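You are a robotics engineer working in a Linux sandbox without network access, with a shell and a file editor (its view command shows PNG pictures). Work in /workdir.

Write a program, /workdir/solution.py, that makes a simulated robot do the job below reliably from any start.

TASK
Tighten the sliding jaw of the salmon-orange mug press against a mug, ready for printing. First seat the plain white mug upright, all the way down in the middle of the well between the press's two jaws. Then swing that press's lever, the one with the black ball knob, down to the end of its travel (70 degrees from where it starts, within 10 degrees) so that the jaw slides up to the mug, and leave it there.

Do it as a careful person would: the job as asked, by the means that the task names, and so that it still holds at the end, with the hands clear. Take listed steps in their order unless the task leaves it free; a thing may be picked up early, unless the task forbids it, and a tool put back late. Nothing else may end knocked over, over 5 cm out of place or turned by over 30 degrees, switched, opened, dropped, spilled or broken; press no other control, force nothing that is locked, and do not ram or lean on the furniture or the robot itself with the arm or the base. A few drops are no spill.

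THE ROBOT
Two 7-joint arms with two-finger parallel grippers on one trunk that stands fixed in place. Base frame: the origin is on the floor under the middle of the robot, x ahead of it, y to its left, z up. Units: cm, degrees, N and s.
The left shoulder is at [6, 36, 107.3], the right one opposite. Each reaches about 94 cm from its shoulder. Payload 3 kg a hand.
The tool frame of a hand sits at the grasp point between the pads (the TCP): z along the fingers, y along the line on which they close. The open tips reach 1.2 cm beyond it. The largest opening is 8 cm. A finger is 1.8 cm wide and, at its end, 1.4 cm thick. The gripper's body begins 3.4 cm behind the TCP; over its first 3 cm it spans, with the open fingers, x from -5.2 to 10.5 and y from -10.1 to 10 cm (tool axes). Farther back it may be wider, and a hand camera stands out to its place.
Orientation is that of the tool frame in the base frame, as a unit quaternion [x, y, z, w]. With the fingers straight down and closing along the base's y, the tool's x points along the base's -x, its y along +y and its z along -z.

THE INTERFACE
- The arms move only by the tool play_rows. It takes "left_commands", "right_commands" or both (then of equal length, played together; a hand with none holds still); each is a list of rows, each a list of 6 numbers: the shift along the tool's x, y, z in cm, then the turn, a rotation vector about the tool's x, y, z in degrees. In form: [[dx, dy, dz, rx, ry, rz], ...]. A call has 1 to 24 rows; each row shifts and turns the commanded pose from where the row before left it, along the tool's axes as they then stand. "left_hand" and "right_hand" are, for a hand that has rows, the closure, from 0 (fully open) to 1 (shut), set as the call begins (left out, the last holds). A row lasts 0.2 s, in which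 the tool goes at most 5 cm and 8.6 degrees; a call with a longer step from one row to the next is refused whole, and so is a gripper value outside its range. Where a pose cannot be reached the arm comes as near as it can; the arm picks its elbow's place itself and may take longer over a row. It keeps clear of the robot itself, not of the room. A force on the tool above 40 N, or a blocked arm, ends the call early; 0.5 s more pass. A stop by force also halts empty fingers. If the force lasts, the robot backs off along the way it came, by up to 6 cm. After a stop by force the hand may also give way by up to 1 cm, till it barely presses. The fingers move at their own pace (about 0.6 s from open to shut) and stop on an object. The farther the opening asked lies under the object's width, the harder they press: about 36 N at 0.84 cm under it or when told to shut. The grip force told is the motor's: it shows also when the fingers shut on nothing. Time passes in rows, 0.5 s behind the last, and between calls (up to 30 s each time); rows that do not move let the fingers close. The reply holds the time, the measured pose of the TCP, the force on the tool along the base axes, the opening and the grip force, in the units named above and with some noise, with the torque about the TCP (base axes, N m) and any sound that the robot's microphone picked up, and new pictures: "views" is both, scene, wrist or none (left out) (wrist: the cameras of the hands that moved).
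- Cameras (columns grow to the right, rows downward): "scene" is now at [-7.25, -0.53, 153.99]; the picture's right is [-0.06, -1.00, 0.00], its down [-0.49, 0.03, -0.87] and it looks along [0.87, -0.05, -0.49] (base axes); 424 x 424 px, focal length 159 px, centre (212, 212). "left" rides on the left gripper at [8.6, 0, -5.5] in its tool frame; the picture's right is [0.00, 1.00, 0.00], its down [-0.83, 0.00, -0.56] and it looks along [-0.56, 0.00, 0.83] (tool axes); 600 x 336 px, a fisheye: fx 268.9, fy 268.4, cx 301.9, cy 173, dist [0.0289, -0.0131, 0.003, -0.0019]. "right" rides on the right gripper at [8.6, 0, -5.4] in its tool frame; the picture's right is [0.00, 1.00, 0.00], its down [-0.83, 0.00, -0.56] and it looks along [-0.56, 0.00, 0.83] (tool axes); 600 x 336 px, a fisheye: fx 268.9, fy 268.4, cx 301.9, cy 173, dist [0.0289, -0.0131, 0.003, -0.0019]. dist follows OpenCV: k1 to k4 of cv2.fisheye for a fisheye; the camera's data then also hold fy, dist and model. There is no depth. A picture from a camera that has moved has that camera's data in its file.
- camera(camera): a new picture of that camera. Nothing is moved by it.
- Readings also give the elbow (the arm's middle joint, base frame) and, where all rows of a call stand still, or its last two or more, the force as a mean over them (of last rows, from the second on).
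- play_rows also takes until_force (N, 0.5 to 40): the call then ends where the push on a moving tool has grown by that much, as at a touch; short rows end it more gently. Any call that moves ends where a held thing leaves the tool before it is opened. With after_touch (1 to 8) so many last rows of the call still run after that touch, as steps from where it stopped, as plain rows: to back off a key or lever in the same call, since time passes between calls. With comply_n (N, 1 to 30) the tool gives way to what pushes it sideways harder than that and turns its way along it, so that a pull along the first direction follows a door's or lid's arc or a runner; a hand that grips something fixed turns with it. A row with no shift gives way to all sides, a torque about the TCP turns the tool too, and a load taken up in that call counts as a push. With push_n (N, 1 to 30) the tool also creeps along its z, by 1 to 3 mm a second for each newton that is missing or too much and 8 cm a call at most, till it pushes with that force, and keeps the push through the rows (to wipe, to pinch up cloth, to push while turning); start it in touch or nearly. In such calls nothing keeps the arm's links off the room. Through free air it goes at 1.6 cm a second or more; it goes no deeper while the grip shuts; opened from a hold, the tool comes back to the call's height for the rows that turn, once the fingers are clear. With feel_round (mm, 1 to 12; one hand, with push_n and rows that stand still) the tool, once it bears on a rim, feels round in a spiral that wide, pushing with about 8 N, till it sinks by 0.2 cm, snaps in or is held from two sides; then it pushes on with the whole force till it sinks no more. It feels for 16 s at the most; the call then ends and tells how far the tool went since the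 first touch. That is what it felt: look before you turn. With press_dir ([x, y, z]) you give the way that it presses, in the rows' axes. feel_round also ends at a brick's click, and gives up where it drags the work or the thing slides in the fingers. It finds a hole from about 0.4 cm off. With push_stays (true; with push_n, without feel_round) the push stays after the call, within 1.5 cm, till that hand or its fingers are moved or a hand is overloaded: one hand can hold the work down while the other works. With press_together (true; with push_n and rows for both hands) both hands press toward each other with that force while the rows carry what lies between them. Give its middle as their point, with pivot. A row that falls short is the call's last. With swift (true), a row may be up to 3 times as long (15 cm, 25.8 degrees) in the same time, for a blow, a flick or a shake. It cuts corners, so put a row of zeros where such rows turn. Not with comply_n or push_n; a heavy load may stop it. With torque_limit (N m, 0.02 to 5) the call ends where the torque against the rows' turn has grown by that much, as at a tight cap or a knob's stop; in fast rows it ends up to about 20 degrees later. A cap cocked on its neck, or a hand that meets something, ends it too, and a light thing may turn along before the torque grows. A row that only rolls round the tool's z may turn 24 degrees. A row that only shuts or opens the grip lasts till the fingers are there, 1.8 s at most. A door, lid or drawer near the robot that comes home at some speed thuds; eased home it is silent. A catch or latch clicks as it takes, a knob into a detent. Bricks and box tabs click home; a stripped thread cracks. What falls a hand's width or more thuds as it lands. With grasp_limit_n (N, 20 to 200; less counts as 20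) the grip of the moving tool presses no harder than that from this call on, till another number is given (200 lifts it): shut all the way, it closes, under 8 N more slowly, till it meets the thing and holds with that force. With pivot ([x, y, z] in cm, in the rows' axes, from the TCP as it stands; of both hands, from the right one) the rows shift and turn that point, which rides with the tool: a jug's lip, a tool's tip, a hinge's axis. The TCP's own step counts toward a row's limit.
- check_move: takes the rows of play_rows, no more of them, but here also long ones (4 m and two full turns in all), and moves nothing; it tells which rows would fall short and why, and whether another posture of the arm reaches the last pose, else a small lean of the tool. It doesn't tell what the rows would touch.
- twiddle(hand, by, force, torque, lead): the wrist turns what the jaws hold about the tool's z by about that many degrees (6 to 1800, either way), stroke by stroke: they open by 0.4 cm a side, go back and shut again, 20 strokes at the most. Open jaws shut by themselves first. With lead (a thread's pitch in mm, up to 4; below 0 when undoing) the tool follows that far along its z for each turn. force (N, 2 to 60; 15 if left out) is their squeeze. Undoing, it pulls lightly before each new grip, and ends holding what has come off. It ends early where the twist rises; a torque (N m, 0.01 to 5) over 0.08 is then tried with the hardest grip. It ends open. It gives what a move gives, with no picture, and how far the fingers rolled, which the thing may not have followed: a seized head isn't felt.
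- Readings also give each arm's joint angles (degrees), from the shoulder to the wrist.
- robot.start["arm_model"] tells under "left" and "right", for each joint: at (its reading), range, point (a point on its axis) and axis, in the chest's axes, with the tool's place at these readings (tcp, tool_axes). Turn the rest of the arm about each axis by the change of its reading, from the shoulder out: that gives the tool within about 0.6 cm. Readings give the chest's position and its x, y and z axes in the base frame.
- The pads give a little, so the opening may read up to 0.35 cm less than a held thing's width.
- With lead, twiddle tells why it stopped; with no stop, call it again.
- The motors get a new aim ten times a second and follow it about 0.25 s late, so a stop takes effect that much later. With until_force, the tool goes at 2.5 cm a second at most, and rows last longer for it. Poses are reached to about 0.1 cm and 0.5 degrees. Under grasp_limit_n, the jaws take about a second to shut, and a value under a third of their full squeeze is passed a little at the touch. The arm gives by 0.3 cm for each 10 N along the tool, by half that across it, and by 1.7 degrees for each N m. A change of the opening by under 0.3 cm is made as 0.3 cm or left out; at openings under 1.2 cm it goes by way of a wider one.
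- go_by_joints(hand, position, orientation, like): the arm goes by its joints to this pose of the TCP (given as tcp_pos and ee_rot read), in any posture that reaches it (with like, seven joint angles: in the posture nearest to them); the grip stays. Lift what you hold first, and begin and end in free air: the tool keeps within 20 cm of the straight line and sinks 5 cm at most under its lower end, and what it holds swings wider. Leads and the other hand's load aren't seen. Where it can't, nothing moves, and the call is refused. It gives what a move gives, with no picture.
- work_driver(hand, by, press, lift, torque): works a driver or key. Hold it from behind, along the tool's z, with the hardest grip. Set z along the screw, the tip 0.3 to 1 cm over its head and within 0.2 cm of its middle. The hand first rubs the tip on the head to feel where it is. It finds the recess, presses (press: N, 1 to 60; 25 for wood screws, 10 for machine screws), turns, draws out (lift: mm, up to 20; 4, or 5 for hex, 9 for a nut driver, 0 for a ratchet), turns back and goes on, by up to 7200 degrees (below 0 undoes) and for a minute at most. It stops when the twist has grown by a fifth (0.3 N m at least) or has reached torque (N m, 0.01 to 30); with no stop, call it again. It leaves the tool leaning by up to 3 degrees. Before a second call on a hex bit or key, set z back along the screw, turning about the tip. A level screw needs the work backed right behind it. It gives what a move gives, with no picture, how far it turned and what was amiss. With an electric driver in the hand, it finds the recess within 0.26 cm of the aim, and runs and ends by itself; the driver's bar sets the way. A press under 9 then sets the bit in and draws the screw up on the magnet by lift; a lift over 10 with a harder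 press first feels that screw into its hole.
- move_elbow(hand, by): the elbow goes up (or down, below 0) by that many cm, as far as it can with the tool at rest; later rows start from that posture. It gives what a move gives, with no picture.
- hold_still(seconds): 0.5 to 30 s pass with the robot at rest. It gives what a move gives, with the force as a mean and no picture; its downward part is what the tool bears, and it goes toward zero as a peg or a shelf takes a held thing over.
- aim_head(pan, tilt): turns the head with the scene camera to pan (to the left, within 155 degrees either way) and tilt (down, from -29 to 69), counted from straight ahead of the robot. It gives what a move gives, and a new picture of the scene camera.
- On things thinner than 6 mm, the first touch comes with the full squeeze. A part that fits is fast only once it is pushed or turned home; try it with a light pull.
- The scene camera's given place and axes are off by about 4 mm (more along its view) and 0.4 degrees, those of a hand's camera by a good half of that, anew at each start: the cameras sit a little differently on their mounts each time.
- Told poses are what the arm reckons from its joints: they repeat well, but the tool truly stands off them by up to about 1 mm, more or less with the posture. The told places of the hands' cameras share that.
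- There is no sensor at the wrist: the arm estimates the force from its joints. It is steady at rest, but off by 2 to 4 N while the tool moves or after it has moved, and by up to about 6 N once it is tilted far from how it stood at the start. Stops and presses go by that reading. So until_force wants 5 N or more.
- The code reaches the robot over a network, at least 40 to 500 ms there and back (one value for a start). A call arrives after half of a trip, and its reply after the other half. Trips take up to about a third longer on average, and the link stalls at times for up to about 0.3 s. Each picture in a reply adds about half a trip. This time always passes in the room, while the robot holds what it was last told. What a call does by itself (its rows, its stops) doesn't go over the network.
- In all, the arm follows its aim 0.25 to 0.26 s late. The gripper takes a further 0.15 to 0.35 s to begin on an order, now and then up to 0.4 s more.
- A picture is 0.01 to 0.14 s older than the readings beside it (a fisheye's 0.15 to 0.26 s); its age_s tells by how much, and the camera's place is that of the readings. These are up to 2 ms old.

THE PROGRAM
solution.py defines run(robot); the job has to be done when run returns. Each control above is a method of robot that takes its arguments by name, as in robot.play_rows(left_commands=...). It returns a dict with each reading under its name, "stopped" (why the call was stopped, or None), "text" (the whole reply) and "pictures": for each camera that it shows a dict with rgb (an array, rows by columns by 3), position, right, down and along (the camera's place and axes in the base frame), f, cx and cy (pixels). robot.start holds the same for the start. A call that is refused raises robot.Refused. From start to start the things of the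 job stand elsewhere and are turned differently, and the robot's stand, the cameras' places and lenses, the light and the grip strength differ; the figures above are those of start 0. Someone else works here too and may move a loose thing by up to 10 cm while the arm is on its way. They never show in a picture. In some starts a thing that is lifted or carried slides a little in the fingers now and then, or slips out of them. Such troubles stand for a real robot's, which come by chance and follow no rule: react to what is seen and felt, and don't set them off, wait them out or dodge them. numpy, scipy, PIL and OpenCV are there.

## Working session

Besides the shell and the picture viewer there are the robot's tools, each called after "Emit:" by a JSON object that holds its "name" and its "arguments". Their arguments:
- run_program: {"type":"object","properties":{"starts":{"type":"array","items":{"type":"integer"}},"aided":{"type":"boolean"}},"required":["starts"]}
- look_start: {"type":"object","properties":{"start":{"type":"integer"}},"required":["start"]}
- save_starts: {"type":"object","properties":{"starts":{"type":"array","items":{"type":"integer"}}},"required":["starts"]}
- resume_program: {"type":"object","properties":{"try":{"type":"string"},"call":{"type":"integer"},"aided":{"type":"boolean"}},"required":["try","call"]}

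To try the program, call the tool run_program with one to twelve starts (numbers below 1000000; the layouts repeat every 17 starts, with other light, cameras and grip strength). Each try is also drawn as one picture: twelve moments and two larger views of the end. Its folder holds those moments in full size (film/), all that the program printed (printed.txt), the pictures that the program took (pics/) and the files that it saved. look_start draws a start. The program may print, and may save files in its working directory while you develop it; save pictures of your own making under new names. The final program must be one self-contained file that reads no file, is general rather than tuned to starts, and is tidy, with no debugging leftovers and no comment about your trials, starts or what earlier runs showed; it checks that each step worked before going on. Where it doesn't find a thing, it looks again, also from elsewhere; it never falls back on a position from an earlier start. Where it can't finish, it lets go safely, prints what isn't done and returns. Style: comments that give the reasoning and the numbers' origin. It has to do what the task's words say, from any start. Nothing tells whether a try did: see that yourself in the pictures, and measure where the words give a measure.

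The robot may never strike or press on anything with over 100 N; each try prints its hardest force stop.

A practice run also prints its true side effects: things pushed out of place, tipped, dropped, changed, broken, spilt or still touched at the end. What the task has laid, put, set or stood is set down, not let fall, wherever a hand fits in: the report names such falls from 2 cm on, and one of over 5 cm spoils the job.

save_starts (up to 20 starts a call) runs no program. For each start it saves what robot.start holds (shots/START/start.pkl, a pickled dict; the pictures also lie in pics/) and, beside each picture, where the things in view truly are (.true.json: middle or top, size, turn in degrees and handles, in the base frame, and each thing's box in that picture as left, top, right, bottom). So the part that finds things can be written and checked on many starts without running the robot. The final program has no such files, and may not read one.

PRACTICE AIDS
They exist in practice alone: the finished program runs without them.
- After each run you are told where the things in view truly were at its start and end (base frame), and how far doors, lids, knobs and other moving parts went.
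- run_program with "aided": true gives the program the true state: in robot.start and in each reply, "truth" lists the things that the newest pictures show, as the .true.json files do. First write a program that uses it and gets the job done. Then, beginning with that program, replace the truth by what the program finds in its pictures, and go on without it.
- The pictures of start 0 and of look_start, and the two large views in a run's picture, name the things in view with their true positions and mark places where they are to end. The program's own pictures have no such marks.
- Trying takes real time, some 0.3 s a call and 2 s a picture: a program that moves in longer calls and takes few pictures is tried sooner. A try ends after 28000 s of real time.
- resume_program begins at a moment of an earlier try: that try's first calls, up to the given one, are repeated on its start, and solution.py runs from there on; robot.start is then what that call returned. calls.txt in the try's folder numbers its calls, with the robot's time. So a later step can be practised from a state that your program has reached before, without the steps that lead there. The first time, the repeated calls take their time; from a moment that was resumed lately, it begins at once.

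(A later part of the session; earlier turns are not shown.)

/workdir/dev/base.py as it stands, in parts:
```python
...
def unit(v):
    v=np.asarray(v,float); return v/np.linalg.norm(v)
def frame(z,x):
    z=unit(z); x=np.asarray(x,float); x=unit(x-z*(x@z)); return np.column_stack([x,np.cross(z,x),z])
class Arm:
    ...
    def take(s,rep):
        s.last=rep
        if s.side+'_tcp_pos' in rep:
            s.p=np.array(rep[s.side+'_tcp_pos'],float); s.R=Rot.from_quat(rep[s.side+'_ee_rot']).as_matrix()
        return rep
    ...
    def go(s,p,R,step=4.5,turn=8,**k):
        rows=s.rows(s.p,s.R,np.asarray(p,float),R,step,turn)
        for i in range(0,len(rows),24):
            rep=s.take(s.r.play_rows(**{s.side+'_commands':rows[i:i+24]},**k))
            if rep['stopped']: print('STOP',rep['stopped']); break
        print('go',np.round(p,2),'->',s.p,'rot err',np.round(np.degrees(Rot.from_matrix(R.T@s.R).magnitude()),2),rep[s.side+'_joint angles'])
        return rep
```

View /workdir/pics/v.png

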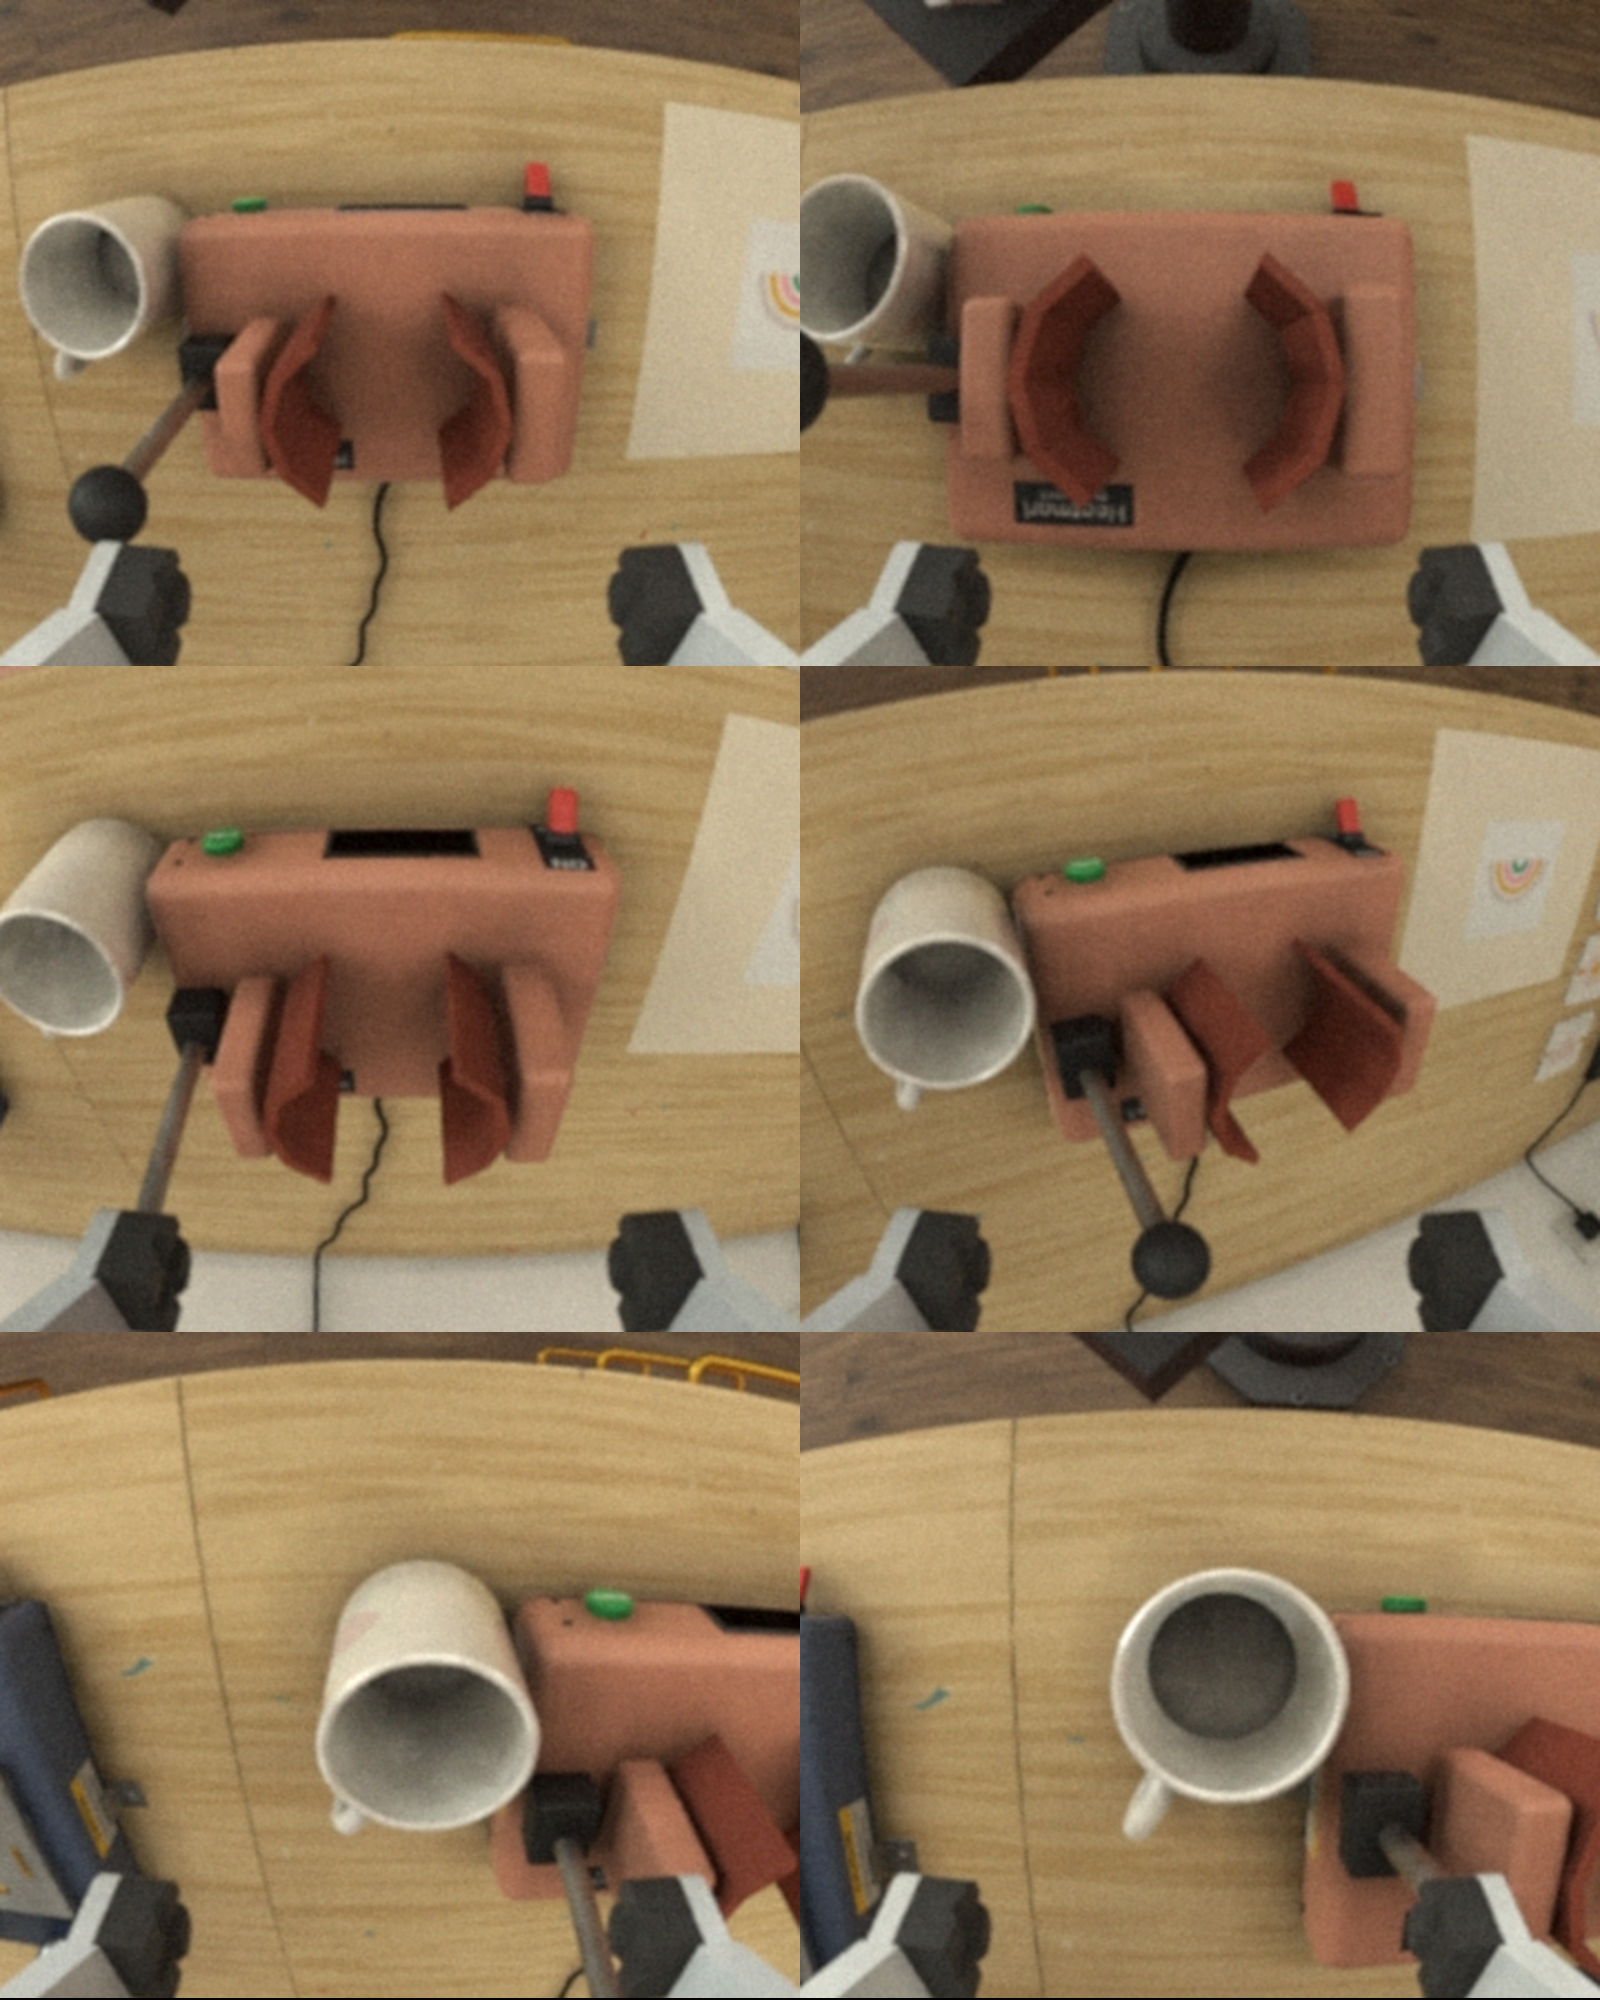

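```bash
cd /workdir; cat > dev/viz.py <<'E'
import numpy as np, cv2, pickle, json, glob
UP=np.array([0,0,1.])
def project(pic,P):
    d=np.asarray(P,float)-pic['position']
    x=d@np.asarray(pic['right']); y=d@np.asarray(pic['down']); z=d@np.asarray(pic['along'])
    if 'dist' in pic and pic['dist'] is not None:
        r=np.hypot(x,y)+1e-9; th=np.arctan2(r,z); k=pic['dist']; t2=th*th
        s=th*(1+t2*(k[0]+t2*(k[1]+t2*(k[2]+t2*k[3]))))/r
        return np.stack([pic['cx']+pic['f']*x*s,pic['cy']+pic['fy']*y*s],-1)
    return np.stack([pic['cx']+pic['f']*x/z,pic['cy']+pic['f']*y/z],-1)
def ortho(pic,o,ex,ey,xr,yr,ppc=30,grid=True):
    xs=np.arange(xr[0],xr[1],1/ppc); ys=np.arange(yr[0],yr[1],1/ppc)
    X,Y=np.meshgrid(xs,ys)
    uv=project(pic,o+X[...,None]*ex+Y[...,None]*ey).astype(np.float32)
    im=cv2.remap(pic['rgb'],uv[...,0],uv[...,1],cv2.INTER_CUBIC)
    im=np.clip(im*1.35,0,255).astype(np.uint8)
    if grid:
        for x in range(int(np.ceil(xr[0])),int(xr[1])):
            for y in range(int(np.ceil(yr[0])),int(yr[1])):
                c=(0,255,255) if (x%5==0 and y%5==0) else (255,255,255)
                if x==0 and y==0: c=(0,255,0)
                cv2.circle(im,(int(round((x-xr[0])*ppc)),int(round((y-yr[0])*ppc))),2 if c!=(255,255,255) else 1,c,-1)
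    return im
def save(n,im): cv2.imwrite(n,im[...,::-1])
def loadpic(png):
    p=json.load(open(png[:-4]+'.json'))
    for k in ('position','right','down','along','dist'):
        if k in p: p[k]=np.array(p[k])
    p['rgb']=cv2.imread(png)[...,::-1].copy(); return p
E
cat > t1.py <<'E'
from dev.viz import *
S=[s['pictures']['right'] for s in pickle.load(open('runs/003_start16/shots.pkl','rb'))]
w=np.array([50.9,-52.3,0]); a=np.radians(-135); L=np.array([np.cos(a),np.sin(a),0]); F=np.cross(L,UP)
print(F)
r=[]
for z in (94,102.5):
    r.append(np.hstack([ortho(S[i],w+UP*z,L,F,(-14,16),(-11,11)) for i in (1,2)]))
save('pics/v.png',np.vstack(r))
E
python3 t1.py
```

```text
[-0.70710678  0.70710678  0.        ]
```

View /workdir/pics/v.png

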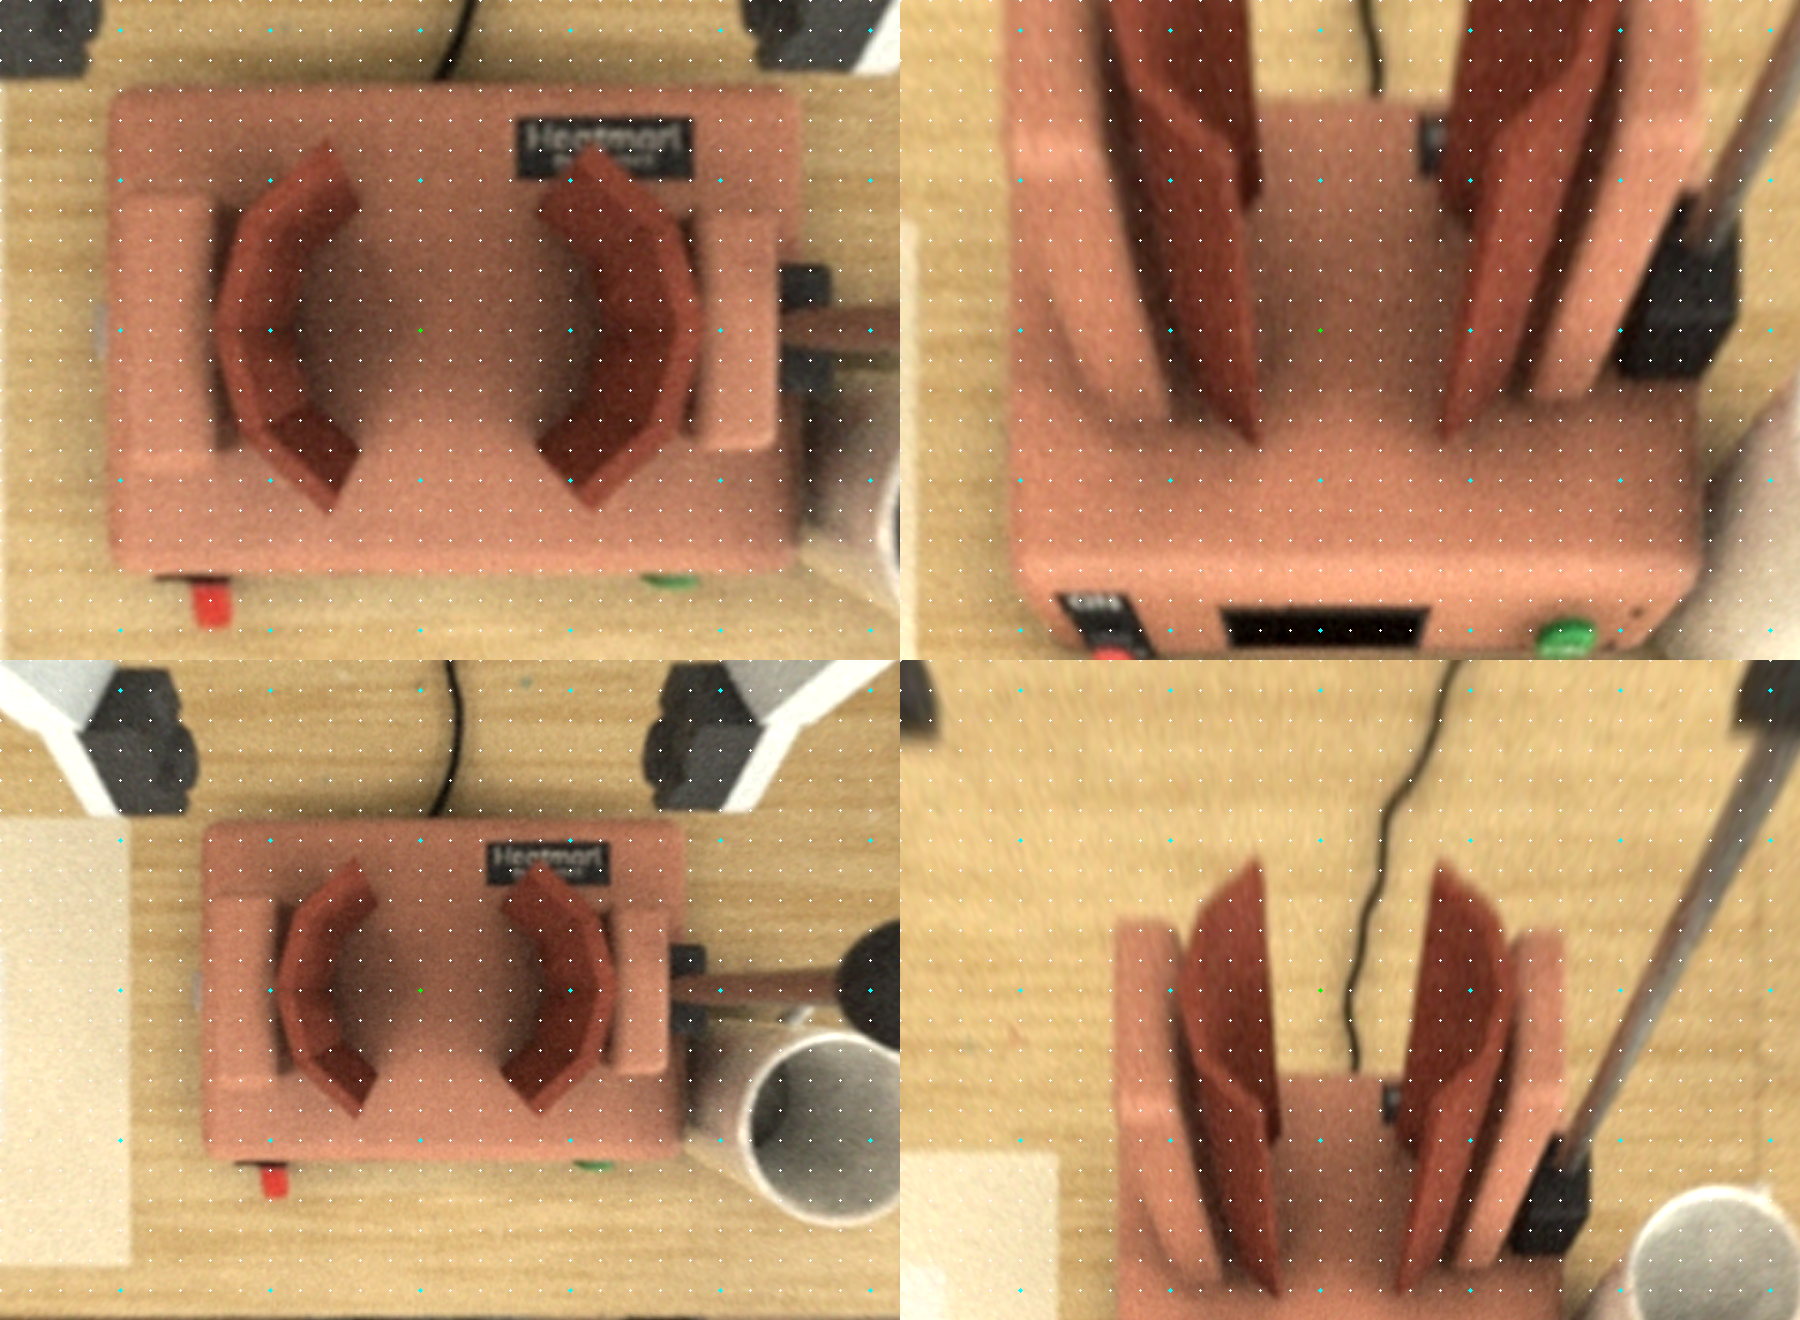

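```bash
cd /workdir; cat > dev/kin.py <<'E'
import numpy as np, pickle, json
from scipy.spatial.transform import Rotation as Rot
UP=np.array([0,0,1.])
def truth(s):
    T={}
    for c in ['scene','left','right']:
        for t in json.load(open(f'shots/{s}/pics/000_{c}.true.json'))['things']: T[t['name']]=t
    w=np.array(T['mug press well']['top']); a=np.radians(T['mug press well']['yaw'])
    L=np.array([np.cos(a),np.sin(a),0]); return T,w,L,np.cross(L,UP)
def rod(a,t):
    K=np.array([[0,-a[2],a[1]],[a[2],0,-a[0]],[-a[1],a[0],0]]); return np.eye(3)+np.sin(t)*K+(1-np.cos(t))*K@K
class Kin:
    def __init__(s,start,side):
        m=start['arm_model'][side]; c=np.array(start['chest position'])
        s.at=np.radians(m['at']); s.lim=np.radians(m['range']); s.pt=np.array(m['point'])+c; s.ax=np.array(m['axis']); s.ax/=np.linalg.norm(s.ax,axis=1)[:,None]
        s.tcp=np.array(m['tcp'])+c; s.R=np.array(m['tool_axes']).T
    def fk(s,q):
        R=np.eye(3);t=np.zeros(3);P=[];A=[]
        for i in range(7):
            P.append(R@s.pt[i]+t);A.append(R@s.ax[i])
            r=rod(s.ax[i],q[i]-s.at[i]); t=t+R@(s.pt[i]-r@s.pt[i]); R=R@r
        return R@s.tcp+t,R@s.R,np.array(P),np.array(A)
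    def ik(s,p,R,q,n=100):
        q=q.copy()
        for i in range(n):
            p0,R0,P,A=s.fk(q); e=np.r_[p-p0,30*Rot.from_matrix(R@R0.T).as_rotvec()]
            if np.linalg.norm(e)<0.02: break
            J=np.vstack([np.cross(A,p0-P).T,30*A.T])
            d=J.T@np.linalg.solve(J@J.T+4*np.eye(6),e); d*=min(1,0.3/np.abs(d).max())
            q=np.clip(q+d,s.lim[:,0],s.lim[:,1])
        return q,np.linalg.norm(e)
E
cat > t2.py <<'E'
from dev.kin import *
for s in range(17):
    T,w,L,F=truth(s); d=pickle.load(open(f'shots/{s}/start.pkl','rb'))
    m=np.array(T['blank mug']['centre'])-w; h=np.radians(T['blank mug']['yaw']); hv=np.array([np.cos(h),np.sin(h),0])
    side='right' if (w+20*L)[1]<0 else 'left'
    K=Kin(d,side); out=[]
    R=np.column_stack([-L,-F,-UP])
    for sg in (1,-1):
        p=w+sg*3.9*F+0.9*L; p[2]=111.5
        q=K.at.copy()
        for t in np.linspace(0,1,8)[1:]:
            q,e=K.ik(K.tcp+(p-K.tcp)*t,K.R@Rot.from_rotvec(t*Rot.from_matrix(K.R.T@R).as_rotvec()).as_matrix(),q)
        out.append(f'{np.degrees(q).round().astype(int)} e={e:.1f}')
    print(s,side,'mug L %.1f F %.1f handle(F=90) %.0f'%(m@L,m@F,np.degrees(np.arctan2(hv@F,hv@L))),out)
E
python3 t2.py
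```

```text
0 right mug L 32.4 F -2.0 handle(F=90) -70 ['[ 19  39   7  55  -4  86 115] e=0.0', '[ 21  59   0  22   0  96 111] e=4.2']
1 right mug L 28.5 F -2.7 handle(F=90) 43 ['[ 34  22  -4  83   2  76 119] e=0.2', '[ 24  40   7  54  -4  87 119] e=0.0']
2 right mug L 30.8 F 3.0 handle(F=90) 66 ['[-35 -21  14 134   6  67 111] e=0.0', '[-31  -8   8 121   1  67 111] e=0.0']
3 right mug L 19.3 F -1.4 handle(F=90) 62 ['[ 22  52  13  33 -10  95 119] e=0.0', '[ 24  61   0  20   0  96 114] e=5.7']
4 right mug L 25.8 F -4.3 handle(F=90) -20 ['[ 37  40 -10  53   7  87 119] e=0.1', '[ 29  51   1  36  -1  90 119] e=3.8']
5 right mug L 29.3 F -0.9 handle(F=90) -151 ['[-33  -9  16 122   3  67 117] e=0.0', '[-28   3   8 108   0  69 115] e=0.0']
6 right mug L 29.1 F 6.1 handle(F=90) 35 ['[ 34  22  -4  83   2  76 119] e=0.2', '[ 24  40   7  54  -4  87 119] e=0.0']
7 right mug L 19.7 F 2.4 handle(F=90) -79 ['[-49 -26  21 137  10  68 102] e=0.0', '[-45 -12  16 124   3  67 104] e=0.0']
8 right mug L 31.0 F 3.5 handle(F=90) 122 ['[-45 -35  19 144  12  70 102] e=0.0', '[-42 -20  14 133   5  67 104] e=0.0']
9 right mug L 21.1 F 1.6 handle(F=90) -105 ['[-27  -9  10 122   2  67 117] e=0.0', '[-23   3   3 108   0  69 115] e=0.0']
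10 left mug L 21.5 F 0.4 handle(F=90) -133 ['[  3 -18 -16 131  -6  67 -55] e=0.0', '[  2  -6 -20 118  -2  67 -62] e=0.0']
11 left mug L 20.5 F 2.0 handle(F=90) -84 ['[  6 -13 -15 126  -4  67 -52] e=0.0', '[  4  -1 -18 114   0  68 -59] e=0.0']
12 right mug L 23.7 F 4.6 handle(F=90) 175 ['[ 14  40  16  55 -10  87 117] e=0.0', '[ 21  51   1  37  -1  89 111] e=4.1']
13 left mug L 17.8 F 3.9 handle(F=90) 78 ['[-20 -78 -49 144 -49 102 -47] e=0.0', '[-15 -65 -58 134 -50  94 -52] e=0.0']
14 left mug L 29.5 F -2.1 handle(F=90) 177 ['[  0 -15 -22 127  -6  67 -63] e=0.0', '[ -2  -1 -24 113   0  68 -71] e=0.0']
15 right mug L 24.9 F -3.3 handle(F=90) 166 ['[ 26  32   3  67  -1  81 119] e=0.0', '[ 25  60   1  20  -1  99 116] e=2.1']
16 right mug L 18.3 F 4.2 handle(F=90) -58 ['[-34 -21  14 134   5  67 112] e=0.0', '[-31  -8   8 121   1  67 111] e=0.0']
```

```bash
cd /workdir; cat dev/base.py > solution.py; cat >> solution.py <<'E'
def run(robot):
    T={t['name']:t for t in robot.start['truth']}
    w=np.array(T['mug press well']['top']); yaw=np.radians(T['mug press well']['yaw'])
    L=np.array([np.cos(yaw),np.sin(yaw),0]); F=np.cross(L,UP)
    a=Arm(robot,'right'); b=Arm(robot,'left')
    shots=[]
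    def view(a,cam,target,xdir):
        along=unit(target-cam)
        C=frame([-0.56,0,0.83],[0,1,0])
        right=unit(np.cross(along,xdir)) 
        W=frame(along,right)
        R=W@C.T
        p=cam-R@np.array([8.6,0,-5.4])
        a.go(p,R)
        robot.hold_still(seconds=0.5)
        rep=robot.camera(camera=a.side)
        shots.append((rep['pictures'][a.side],Arm.right.p,Arm.right.R))
    Arm.right=a
    f=w+46*L
    view(a,f+F*22+UP*38,f+UP*8,F)
    view(a,f+F*16-L*22+UP*34,f+UP*8-F*4,F)
    view(a,f+F*2-L*28+UP*28,f+UP*12-F*6,unit(F-L))
    a.go([45,-22,130],frame([0,0,-1],[0,1,0]))
    c=a.p+a.R@np.array([5,0,-5])
    view(b,c+np.array([-3,22,-8]),c,np.array([0,0,1.]))
    a.go([45,-22,130],frame([0,0,-1],[-1,0,0]))
    c=a.p+a.R@np.array([3,0,-5])
    view(b,c+np.array([0,28,-8]),c,np.array([0,0,1.]))
    pickle.dump(shots,open('shots.pkl','wb'))
E
```

```text
(no output)
```

Emit:
{"name": "run_program", "arguments": {"starts": [6], "aided": true}}

```text
start 6: the program ran to its end; ended at 25 s after 17 calls; force stops 0; side effects: none; picture: runs/004_start6/film.png
truly, at the start (base frame, cm): blank mug middle [61.9, -30.1, 92.7], turned -125.0 degrees; mug press well top [68.0, -1.0, 94.0], turned -90.0 degrees; mug press clamp lever middle [68.0, -12.0, 106.2], turned to 0.0 degrees (shut 0.0, open 70.0); foil press lever middle [78.7, -47.0, 128.9], turned to -0.0 degrees (shut 0.0, open 80.0); foil press ram middle [73.0, -47.0, 102.9], slid to -0.0 (shut -0.1, open 5.1); mug press jaw middle [68.0, -7.7, 98.3], slid to 0.0 (shut -0.1, open 2.3); foil press power switch middle [57.5, -41.0, 90.3], turned to -25.0 degrees (shut -25.0, open 25.0); mug press power switch middle [58.0, 7.0, 90.5], turned to -25.0 degrees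 (shut -25.0, open 25.0)
truly, at the end (base frame, cm): blank mug middle [61.9, -30.1, 92.7], turned -125.0 degrees; mug press well top [68.0, -1.0, 94.0], turned -90.0 degrees; mug press clamp lever middle [68.0, -12.0, 106.2], turned to 0.0 degrees (shut 0.0, open 70.0); mug press jaw middle [68.0, -7.7, 98.3], slid to 0.0 (shut -0.1, open 2.3); mug press start button middle [59.1, -10.0, 91.0], slid to -0.0 (shut 0.0, open 0.4); mug press power switch middle [58.0, 7.0, 90.5], turned to -25.0 degrees (shut -25.0, open 25.0); foil press lever middle [78.7, -47.0, 128.9], turned to -0.0 degrees (shut 0.0, open 80.0)
truly, parts that move: mug press clamp lever turns from 0 (shut) to 70 (open) degrees: 0 at the start, 0 to 0 on the way, 0 at the end; foil press lever turns from 0 (shut) to 80 (open) degrees: -0 at the start, -0 to -0 on the way, -0 at the end; foil press ram slides from -1 (shut) to 51 (open) mm: -0 at the start, -0 to -0 on the way, -0 at the end; mug press jaw slides from -1 (shut) to 23 (open) mm: 0 at the start, 0 to 0 on the way, 0 at the end; foil press power switch turns from -25 (shut) to 25 (open) degrees: -25 at the start, -25 to -25 on the way, -25 at the end; mug press power switch turns from -25 (shut) to 25 (open) degrees: -25 at the start, -25 to -25 on the way, -25 at the end; foil press table slides from 0 (shut) to 100 (open) mm: 0 at the start, 0 to 0 on the way, 0 at the end; eyelet press lever turns from 0 (shut) to 80 (open) degrees: -0 at the start, -0 to -0 on the way, -0 at the end
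go [ 54.81 -47.   126.94] -> [ 54.82 -47.   126.93] rot err 0.38 [-2.7, -11.2, -9.0, 102.3, -1.1, 87.0, -11.6]
go [ 60.25 -28.83 123.48] -> [ 60.2  -28.94 123.4 ] rot err 0.53 [10.0, 6.2, 12.2, 90.6, -37.6, 102.1, 22.1]
go [ 71.58 -27.22 119.89] -> [ 70.67 -27.27 120.08] rot err 2.78 [19.1, 49.8, 3.8, 28.2, -43.5, 126.8, 39.1]
go [ 45 -22 130] -> [ 44.96 -22.   130.03] rot err 0.5 [4.1, -24.4, 11.6, 109.4, 4.9, 94.1, 104.9]
go [ 43.28  -5.06 126.33] -> [ 43.3   -5.15 126.3 ] rot err 0.02 [34.7, -0.3, 2.7, 141.6, 153.5, 111.6, 28.4]
go [ 45 -22 130] -> [ 45.03 -22.04 129.95] rot err 0.32 [18.7, -23.4, 0.8, 109.1, 0.2, 94.4, 19.3]
go [ 42.03  -4.09 125.55] -> [ 42.02  -4.06 125.56] rot err 0.34 [33.0, -2.1, 1.2, 143.3, 145.0, 111.7, 34.2]
```

```bash
cd /workdir; cat > t1.py <<'E'
from dev.viz import *
S=pickle.load(open('runs/004_start6/shots.pkl','rb'))
w=np.array([68,-1,0.]); L=np.array([0,-1,0.]); F=np.cross(L,UP)
def box(im,pic,lo,hi,o,A,c=(0,255,0),k=1):
    import itertools
    for ax in range(3):
        for e in itertools.product((0,1),repeat=2):
            t=np.linspace(0,1,10); P=np.zeros((10,3)); oth=[i for i in range(3) if i!=ax]
            P[:,ax]=lo[ax]+t*(hi[ax]-lo[ax])
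            for i,j in zip(oth,e): P[:,i]=(lo,hi)[j][i]
            uv=(project(pic,o+P@A.T)+.5)*k-.5
            cv2.polylines(im,[np.round(uv*16).astype(np.int32)],False,c,1,cv2.LINE_AA,4)
ims=[]
A=np.column_stack([L,F,UP])
for i,(pic,p,R) in enumerate(S):
    im=cv2.resize(pic['rgb'],None,fx=1.5,fy=1.5,interpolation=cv2.INTER_CUBIC)
    if i<3:
        box(im,pic,(37,-14,88),(55,9.5,93.5),w,A,k=1.5)
        box(im,pic,(40.5,-13,105),(51.5,-2,112),w,A,(255,255,0),k=1.5)
    else:
        box(im,pic,(-3.2,-10.2,-10.3),(3.2,10.2,-3.4),p,R,k=1.5)
        box(im,pic,(6.5,-2.1,-9),(10.5,2.1,-4),p,R,(255,255,0),k=1.5)
    ims.append(im)
ims.append(ims[0]*0)
save('pics/v.png',np.vstack([np.hstack(ims[i:i+2]) for i in (0,2,4)]))
E
python3 t1.py
```

```text
(no output)
```

View /workdir/pics/v.png

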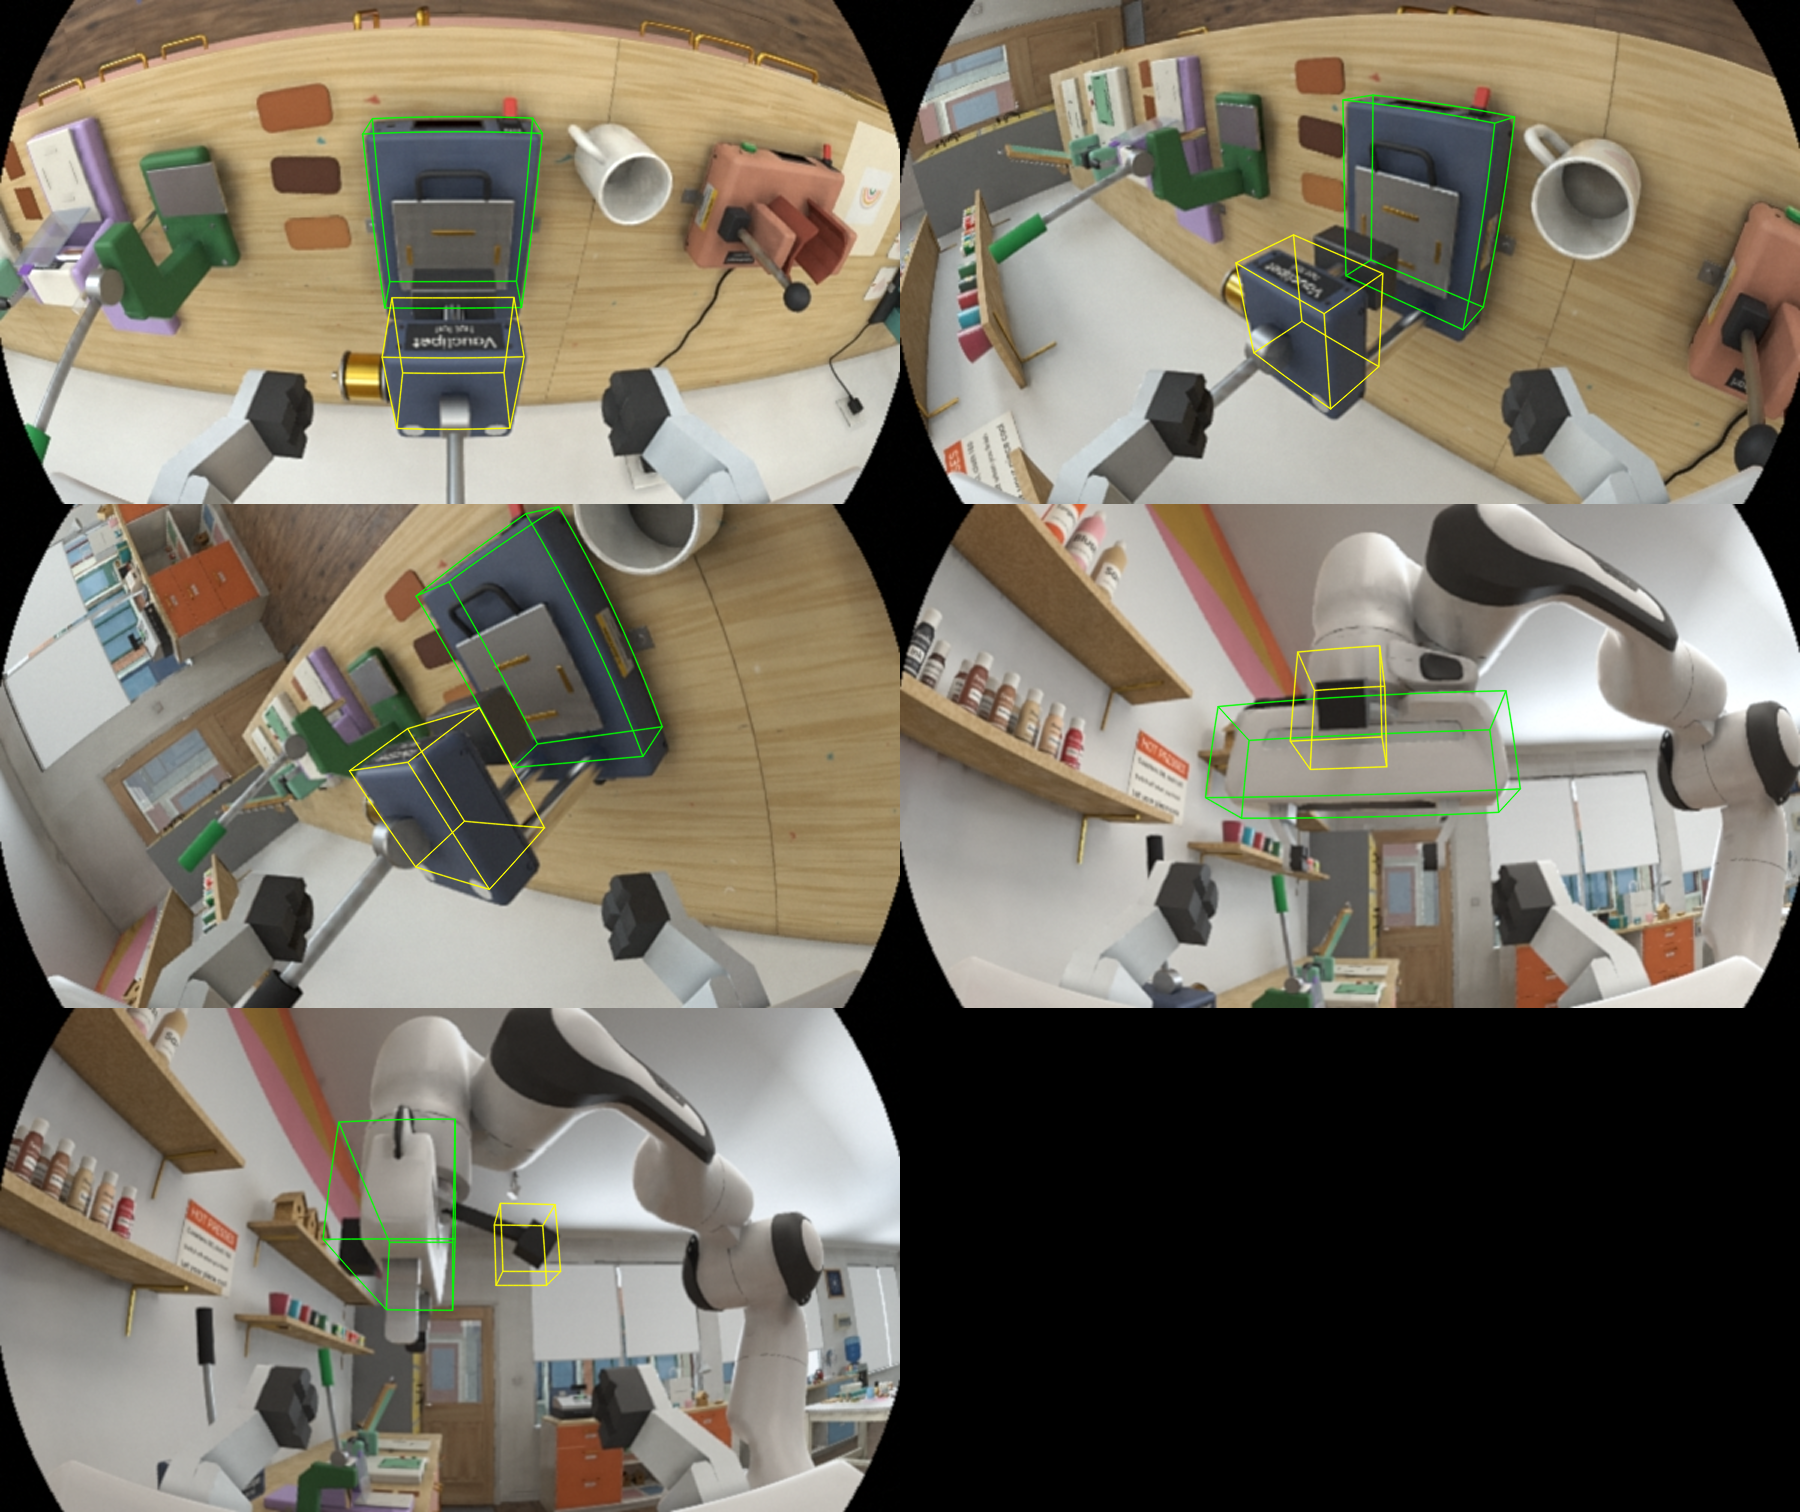

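```bash
cd /workdir; cat dev/base.py > solution.py; cat >> solution.py <<'E'
def hv(a): return np.array([np.cos(np.radians(a)),np.sin(np.radians(a)),0])
def run(robot):
    T={t['name']:t for t in robot.start['truth']}
    w=np.array(T['mug press well']['top']); yaw=T['mug press well']['yaw']
    L=hv(yaw); B=hv(yaw+90)
    a=Arm(robot,'right'); b=Arm(robot,'left')
    b.go([36,36,132],b.R)
    def show(tag,pic=True):
        r=robot.hold_still(seconds=0.5)
        print(tag,r['right_tcp_pos'],'F',r['right_force'],'T',r['right_wrist_torque'],'gap',r['right_finger_gap'],r['right_grip_force'],[k for k in r if 'sound' in k])
        if pic:
            r=robot.camera(camera='right')
            for t in r['truth']:
                if t['name'] in('blank mug','mug press clamp lever','mug press jaw'): print('    ',{k:t[k] for k in t if k in('name','centre','yaw','tilt','now','foot_top_z')})
    m=np.array(T['blank mug']['centre']); h=T['blank mug']['yaw']
    def grip(c,al,z):
        y=-hv(al); p=c+3.9*hv(al); p[2]=z
        return p,np.column_stack([np.cross(y,-UP),y,-UP])
    al=h+180+15
    a.go(*grip(m,al,120),right_hand=0.6)
    a.go(*grip(m,al,110)); show('pre')
    a.go(*grip(m,al,95.5),step=2,until_force=10); show('down')
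    r=robot.play_rows(right_commands=[[0]*6]*4,right_hand=1.0); print(r['text']); show('shut')
    a.go(*grip(m,al,98),step=0.7); show('lift')
    a.go(*grip(m,al,104),step=1.5)
    c=w+22*L-13*B
    a.go(*grip(c,yaw-75,111.5),step=2,turn=5)
    c=w+3*L-13*B
    a.go(*grip(c,yaw-75,111.5),step=2,turn=5)
    c=w+.9*L
    a.go(*grip(c,yaw-75,111.5),step=2,turn=5); show('over')
    a.go(*grip(c,yaw-75,103),step=1,until_force=8); show('in')
    c=w+.3*L
    a.go(*grip(c,yaw-75,102.2),step=.3,until_force=8); show('mid')
    r=a.go(*grip(c,yaw-75,100.8),step=.15,until_force=6); print(r['text']); show('seat')
    a.take(robot.play_rows(right_commands=[[0]*6]*4,right_hand=0.7)); show('open')
    a.go(a.p+10*UP,a.R,step=2); show('up')
    piv=w+11*L; piv[2]=96.5
    R=frame(-UP,-B)
    a.go(piv+19*UP,R,right_hand=0.2); show('overknob')
    a.go(piv+12*UP,R,step=1.5,until_force=10)
    a.take(robot.play_rows(right_commands=[[0]*6]*6,right_hand=1.0,grasp_limit_n=20)); show('knob')
    for ang in (7,14,21,28,35,42,49,56,61,65,68,70,72,74):
        t=np.radians(ang)
        r=a.go(piv+12*(np.cos(t)*UP-np.sin(t)*B),R,step=.7,until_force=30); show(ang,ang%2==0)
        if r['stopped']: print(r['text']); break
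    a.take(robot.play_rows(right_commands=[[0]*6]*4,right_hand=0.2))
    a.go(a.p+12*UP,R); show('end')
E
```

```text
(no output)
```

Emit:
{"name": "run_program", "arguments": {"starts": [2], "aided": true}}

```text
start 2: the program ran to its end; ended at 90 s after 83 calls; force stops 0; side effects: none; picture: runs/005_start2/film.png
truly, at the start (base frame, cm): blank mug middle [27.0, -72.0, 92.7], turned 159.0 degrees; mug press well top [50.9, -52.3, 94.0], turned -135.0 degrees; mug press clamp lever middle [43.1, -60.1, 106.2], turned to 0.0 degrees (shut 0.0, open 70.0); mug press jaw middle [46.2, -57.1, 98.3], slid to 0.0 (shut -0.1, open 2.3); mug press start button middle [38.2, -52.4, 91.0], slid to -0.0 (shut 0.0, open 0.4)
truly, at the end (base frame, cm): blank mug middle [27.0, -72.0, 92.7], turned 159.0 degrees; mug press well top [50.9, -52.3, 94.0], turned -135.0 degrees; mug press clamp lever middle [43.1, -60.1, 106.2], turned to 0.0 degrees (shut 0.0, open 70.0); mug press jaw middle [46.2, -57.1, 98.3], slid to 0.0 (shut -0.1, open 2.3); mug press start button middle [38.2, -52.4, 91.0], slid to -0.0 (shut 0.0, open 0.4); mug press power switch middle [49.5, -39.6, 90.5], turned to -25.0 degrees (shut -25.0, open 25.0); bandana middle [70.0, -29.0, 88.0], its own corners [[70.0, -10.6, 88.0], [51.6, -29.0, 88.0], [70.0, -47.4, 88.0], [88.4, -29.0, 88.0]], 100% lying open; print bench first top drawer middle [57.3, -50.3, 73.2], slid to 0.0 (shut 0.0, open 40.0); mug press cord middle [68.7, -78.0, 90.2]
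truly, parts that move: mug press clamp lever turns from 0 (shut) to 70 (open) degrees: 0 at the start, 0 to 0 on the way, 0 at the end; mug press jaw slides from -1 (shut) to 23 (open) mm: 0 at the start, 0 to 0 on the way, 0 at the end; mug press start button slides from 0 (shut) to 4 (open) mm: -0 at the start, -0 to -0 on the way, -0 at the end; foil press lever turns from 0 (shut) to 80 (open) degrees: -0 at the start, -0 to -0 on the way, -0 at the end; foil press ram slides from -1 (shut) to 51 (open) mm: -0 at the start, -0 to -0 on the way, -0 at the end; foil press table slides from 0 (shut) to 100 (open) mm: 0 at the start, 0 to 0 on the way, 0 at the end; foil press power switch turns from -25 (shut) to 25 (open) degrees: -25 at the start, -25 to -25 on the way, -25 at the end; mug press power switch turns from -25 (shut) to 25 (open) degrees: -25 at the start, -25 to -25 on the way, -25 at the end
.46 111.2 ] rot err 67.85 [88.2, -98.3, -51.7, 127.1, -71.4, 126.2, -208.7]
65 [46.34, -50.46, 111.21] F [1.5, -2.6, 0.7] T [0.47, 0.09, -0.16] gap 0.0 22.7 []
go [ 35.25 -52.21 101.  ] -> [ 46.26 -50.37 111.09] rot err 67.29 [88.3, -98.1, -51.8, 127.2, -71.3, 126.4, -209.0]
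68 [46.26, -50.38, 111.09] F [0.0, -2.6, 0.3] T [0.4, -0.02, -0.06] gap 0.0 22.9 []
     {'name': 'blank mug', 'centre': [27.0, -72.0, 92.7], 'yaw': 159.0, 'tilt': 0, 'foot_top_z': [88.0, 97.5]}
     {'name': 'mug press clamp lever', 'centre': [43.1, -60.1, 106.2], 'now': 0.0}
     {'name': 'mug press jaw', 'centre': [46.2, -57.1, 98.3], 'now': 0.0}
go [ 35.15 -52.1  100.6 ] -> [ 46.2  -50.31 111.11] rot err 67.28 [88.2, -98.1, -51.8, 127.4, -71.2, 126.4, -208.9]
70 [46.2, -50.31, 111.11] F [0.3, -2.3, 0.0] T [0.38, 0.0, -0.01] gap 0.0 22.5 []
     {'name': 'blank mug', 'centre': [27.0, -72.0, 92.7], 'yaw': 159.0, 'tilt': 0, 'foot_top_z': [88.0, 97.5]}
     {'name': 'mug press clamp lever', 'centre': [43.1, -60.1, 106.2], 'now': 0.0}
     {'name': 'mug press jaw', 'centre': [46.2, -57.1, 98.3], 'now': 0.0}
go [ 35.05 -52.01 100.21] -> [ 46.14 -50.25 111.1 ] rot err 67.28 [88.2, -98.1, -51.8, 127.5, -71.1, 126.4, -208.7]
72 [46.14, -50.25, 111.1] F [0.4, -2.0, 0.1] T [0.3, -0.05, -0.02] gap 0.0 22.2 []
     {'name': 'blank mug', 'centre': [27.0, -72.0, 92.7], 'yaw': 159.0, 'tilt': 0, 'foot_top_z': [88.0, 97.5]}
     {'name': 'mug press clamp lever', 'centre': [43.1, -60.1, 106.2], 'now': 0.0}
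     {'name': 'mug press jaw', 'centre': [46.2, -57.1, 98.3], 'now': 0.0}
go [ 34.97 -51.92  99.81] -> [ 46.04 -50.19 111.09] rot err 66.78 [88.2, -98.2, -51.7, 127.6, -71.0, 126.4, -209.1]
74 [46.05, -50.19, 111.09] F [0.0, -2.0, 0.8] T [0.32, -0.13, -0.09] gap 0.0 22.2 []
     {'name': 'blank mug', 'centre': [27.0, -72.0, 92.7], 'yaw': 159.0, 'tilt': 0, 'foot_top_z': [88.0, 97.5]}
     {'name': 'mug press clamp lever', 'centre': [43.1, -60.1, 106.2], 'now': 0.0}
     {'name': 'mug press jaw', 'centre': [46.2, -57.1, 98.3], 'now': 0.0}
go [ 46.05 -50.19 123.09] -> [ 46.06 -50.02 111.2 ] rot err 66.78 [88.9, -98.7, -51.3, 127.5, -71.3, 127.1, -208.6]
end [46.06, -50.02, 111.2] F [-0.8, -2.1, 0.9] T [0.22, -0.28, -0.18] gap 6.35 0.1 []
     {'name': 'blank mug', 'centre': [27.0, -72.0, 92.7], 'yaw': 159.0, 'tilt': 0, 'foot_top_z': [88.0, 97.5]}
     {'name': 'mug press clamp lever', 'centre': [43.1, -60.1, 106.2], 'now': 0.0}
     {'name': 'mug press jaw', 'centre': [46.2, -57.1, 98.3], 'now': 0.0}
```

```bash
cd /workdir; grep -v "^     " runs/005_start2/printed.txt | cut -c1-170 | head -12
```

```text
go [ 36  36 132] -> [ 35.91  35.96 132.04] rot err 0.28 [34.4, -45.1, -18.3, 118.4, -13.1, 104.8, 17.7]
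go [ 30.88 -72.41 120.  ] -> [ 30.88 -72.44 120.08] rot err 0.3 [9.6, -38.0, -49.0, 120.6, -27.6, 86.8, -115.2]
go [ 30.88 -72.41 110.  ] -> [ 30.82 -72.4  110.  ] rot err 0.37 [9.7, -38.3, -55.6, 133.4, -32.6, 73.6, -113.0]
pre [30.81, -72.38, 109.99] F [-0.7, -0.2, 0.4] T [-0.05, -0.18, -0.02] gap 3.23 0.1 []
STOP stopped in row 7 (right hand): the force on the tool changed by as much as was asked; the commanded pose now lies on the row's line, as far along as the tool got
go [ 30.88 -72.41  95.5 ] -> [ 30.89 -72.39  98.73] rot err 0.23 [14.5, -31.0, -69.0, 142.9, -35.7, 55.2, -113.1]
down [30.89, -72.39, 98.73] F [-1.0, 0.5, 1.4] T [-0.03, -0.05, -0.03] gap 3.23 0.1 []
time_s: 16.6
left_tcp_pos: [35.91, 36.01, 132.02]
left_ee_rot: [0.0, 1.0, 0.0, 0.0]
left_force: [-1.0, 1.0, 0.4]
left_mean force: [-0.93, 1.04, 0.33]
```

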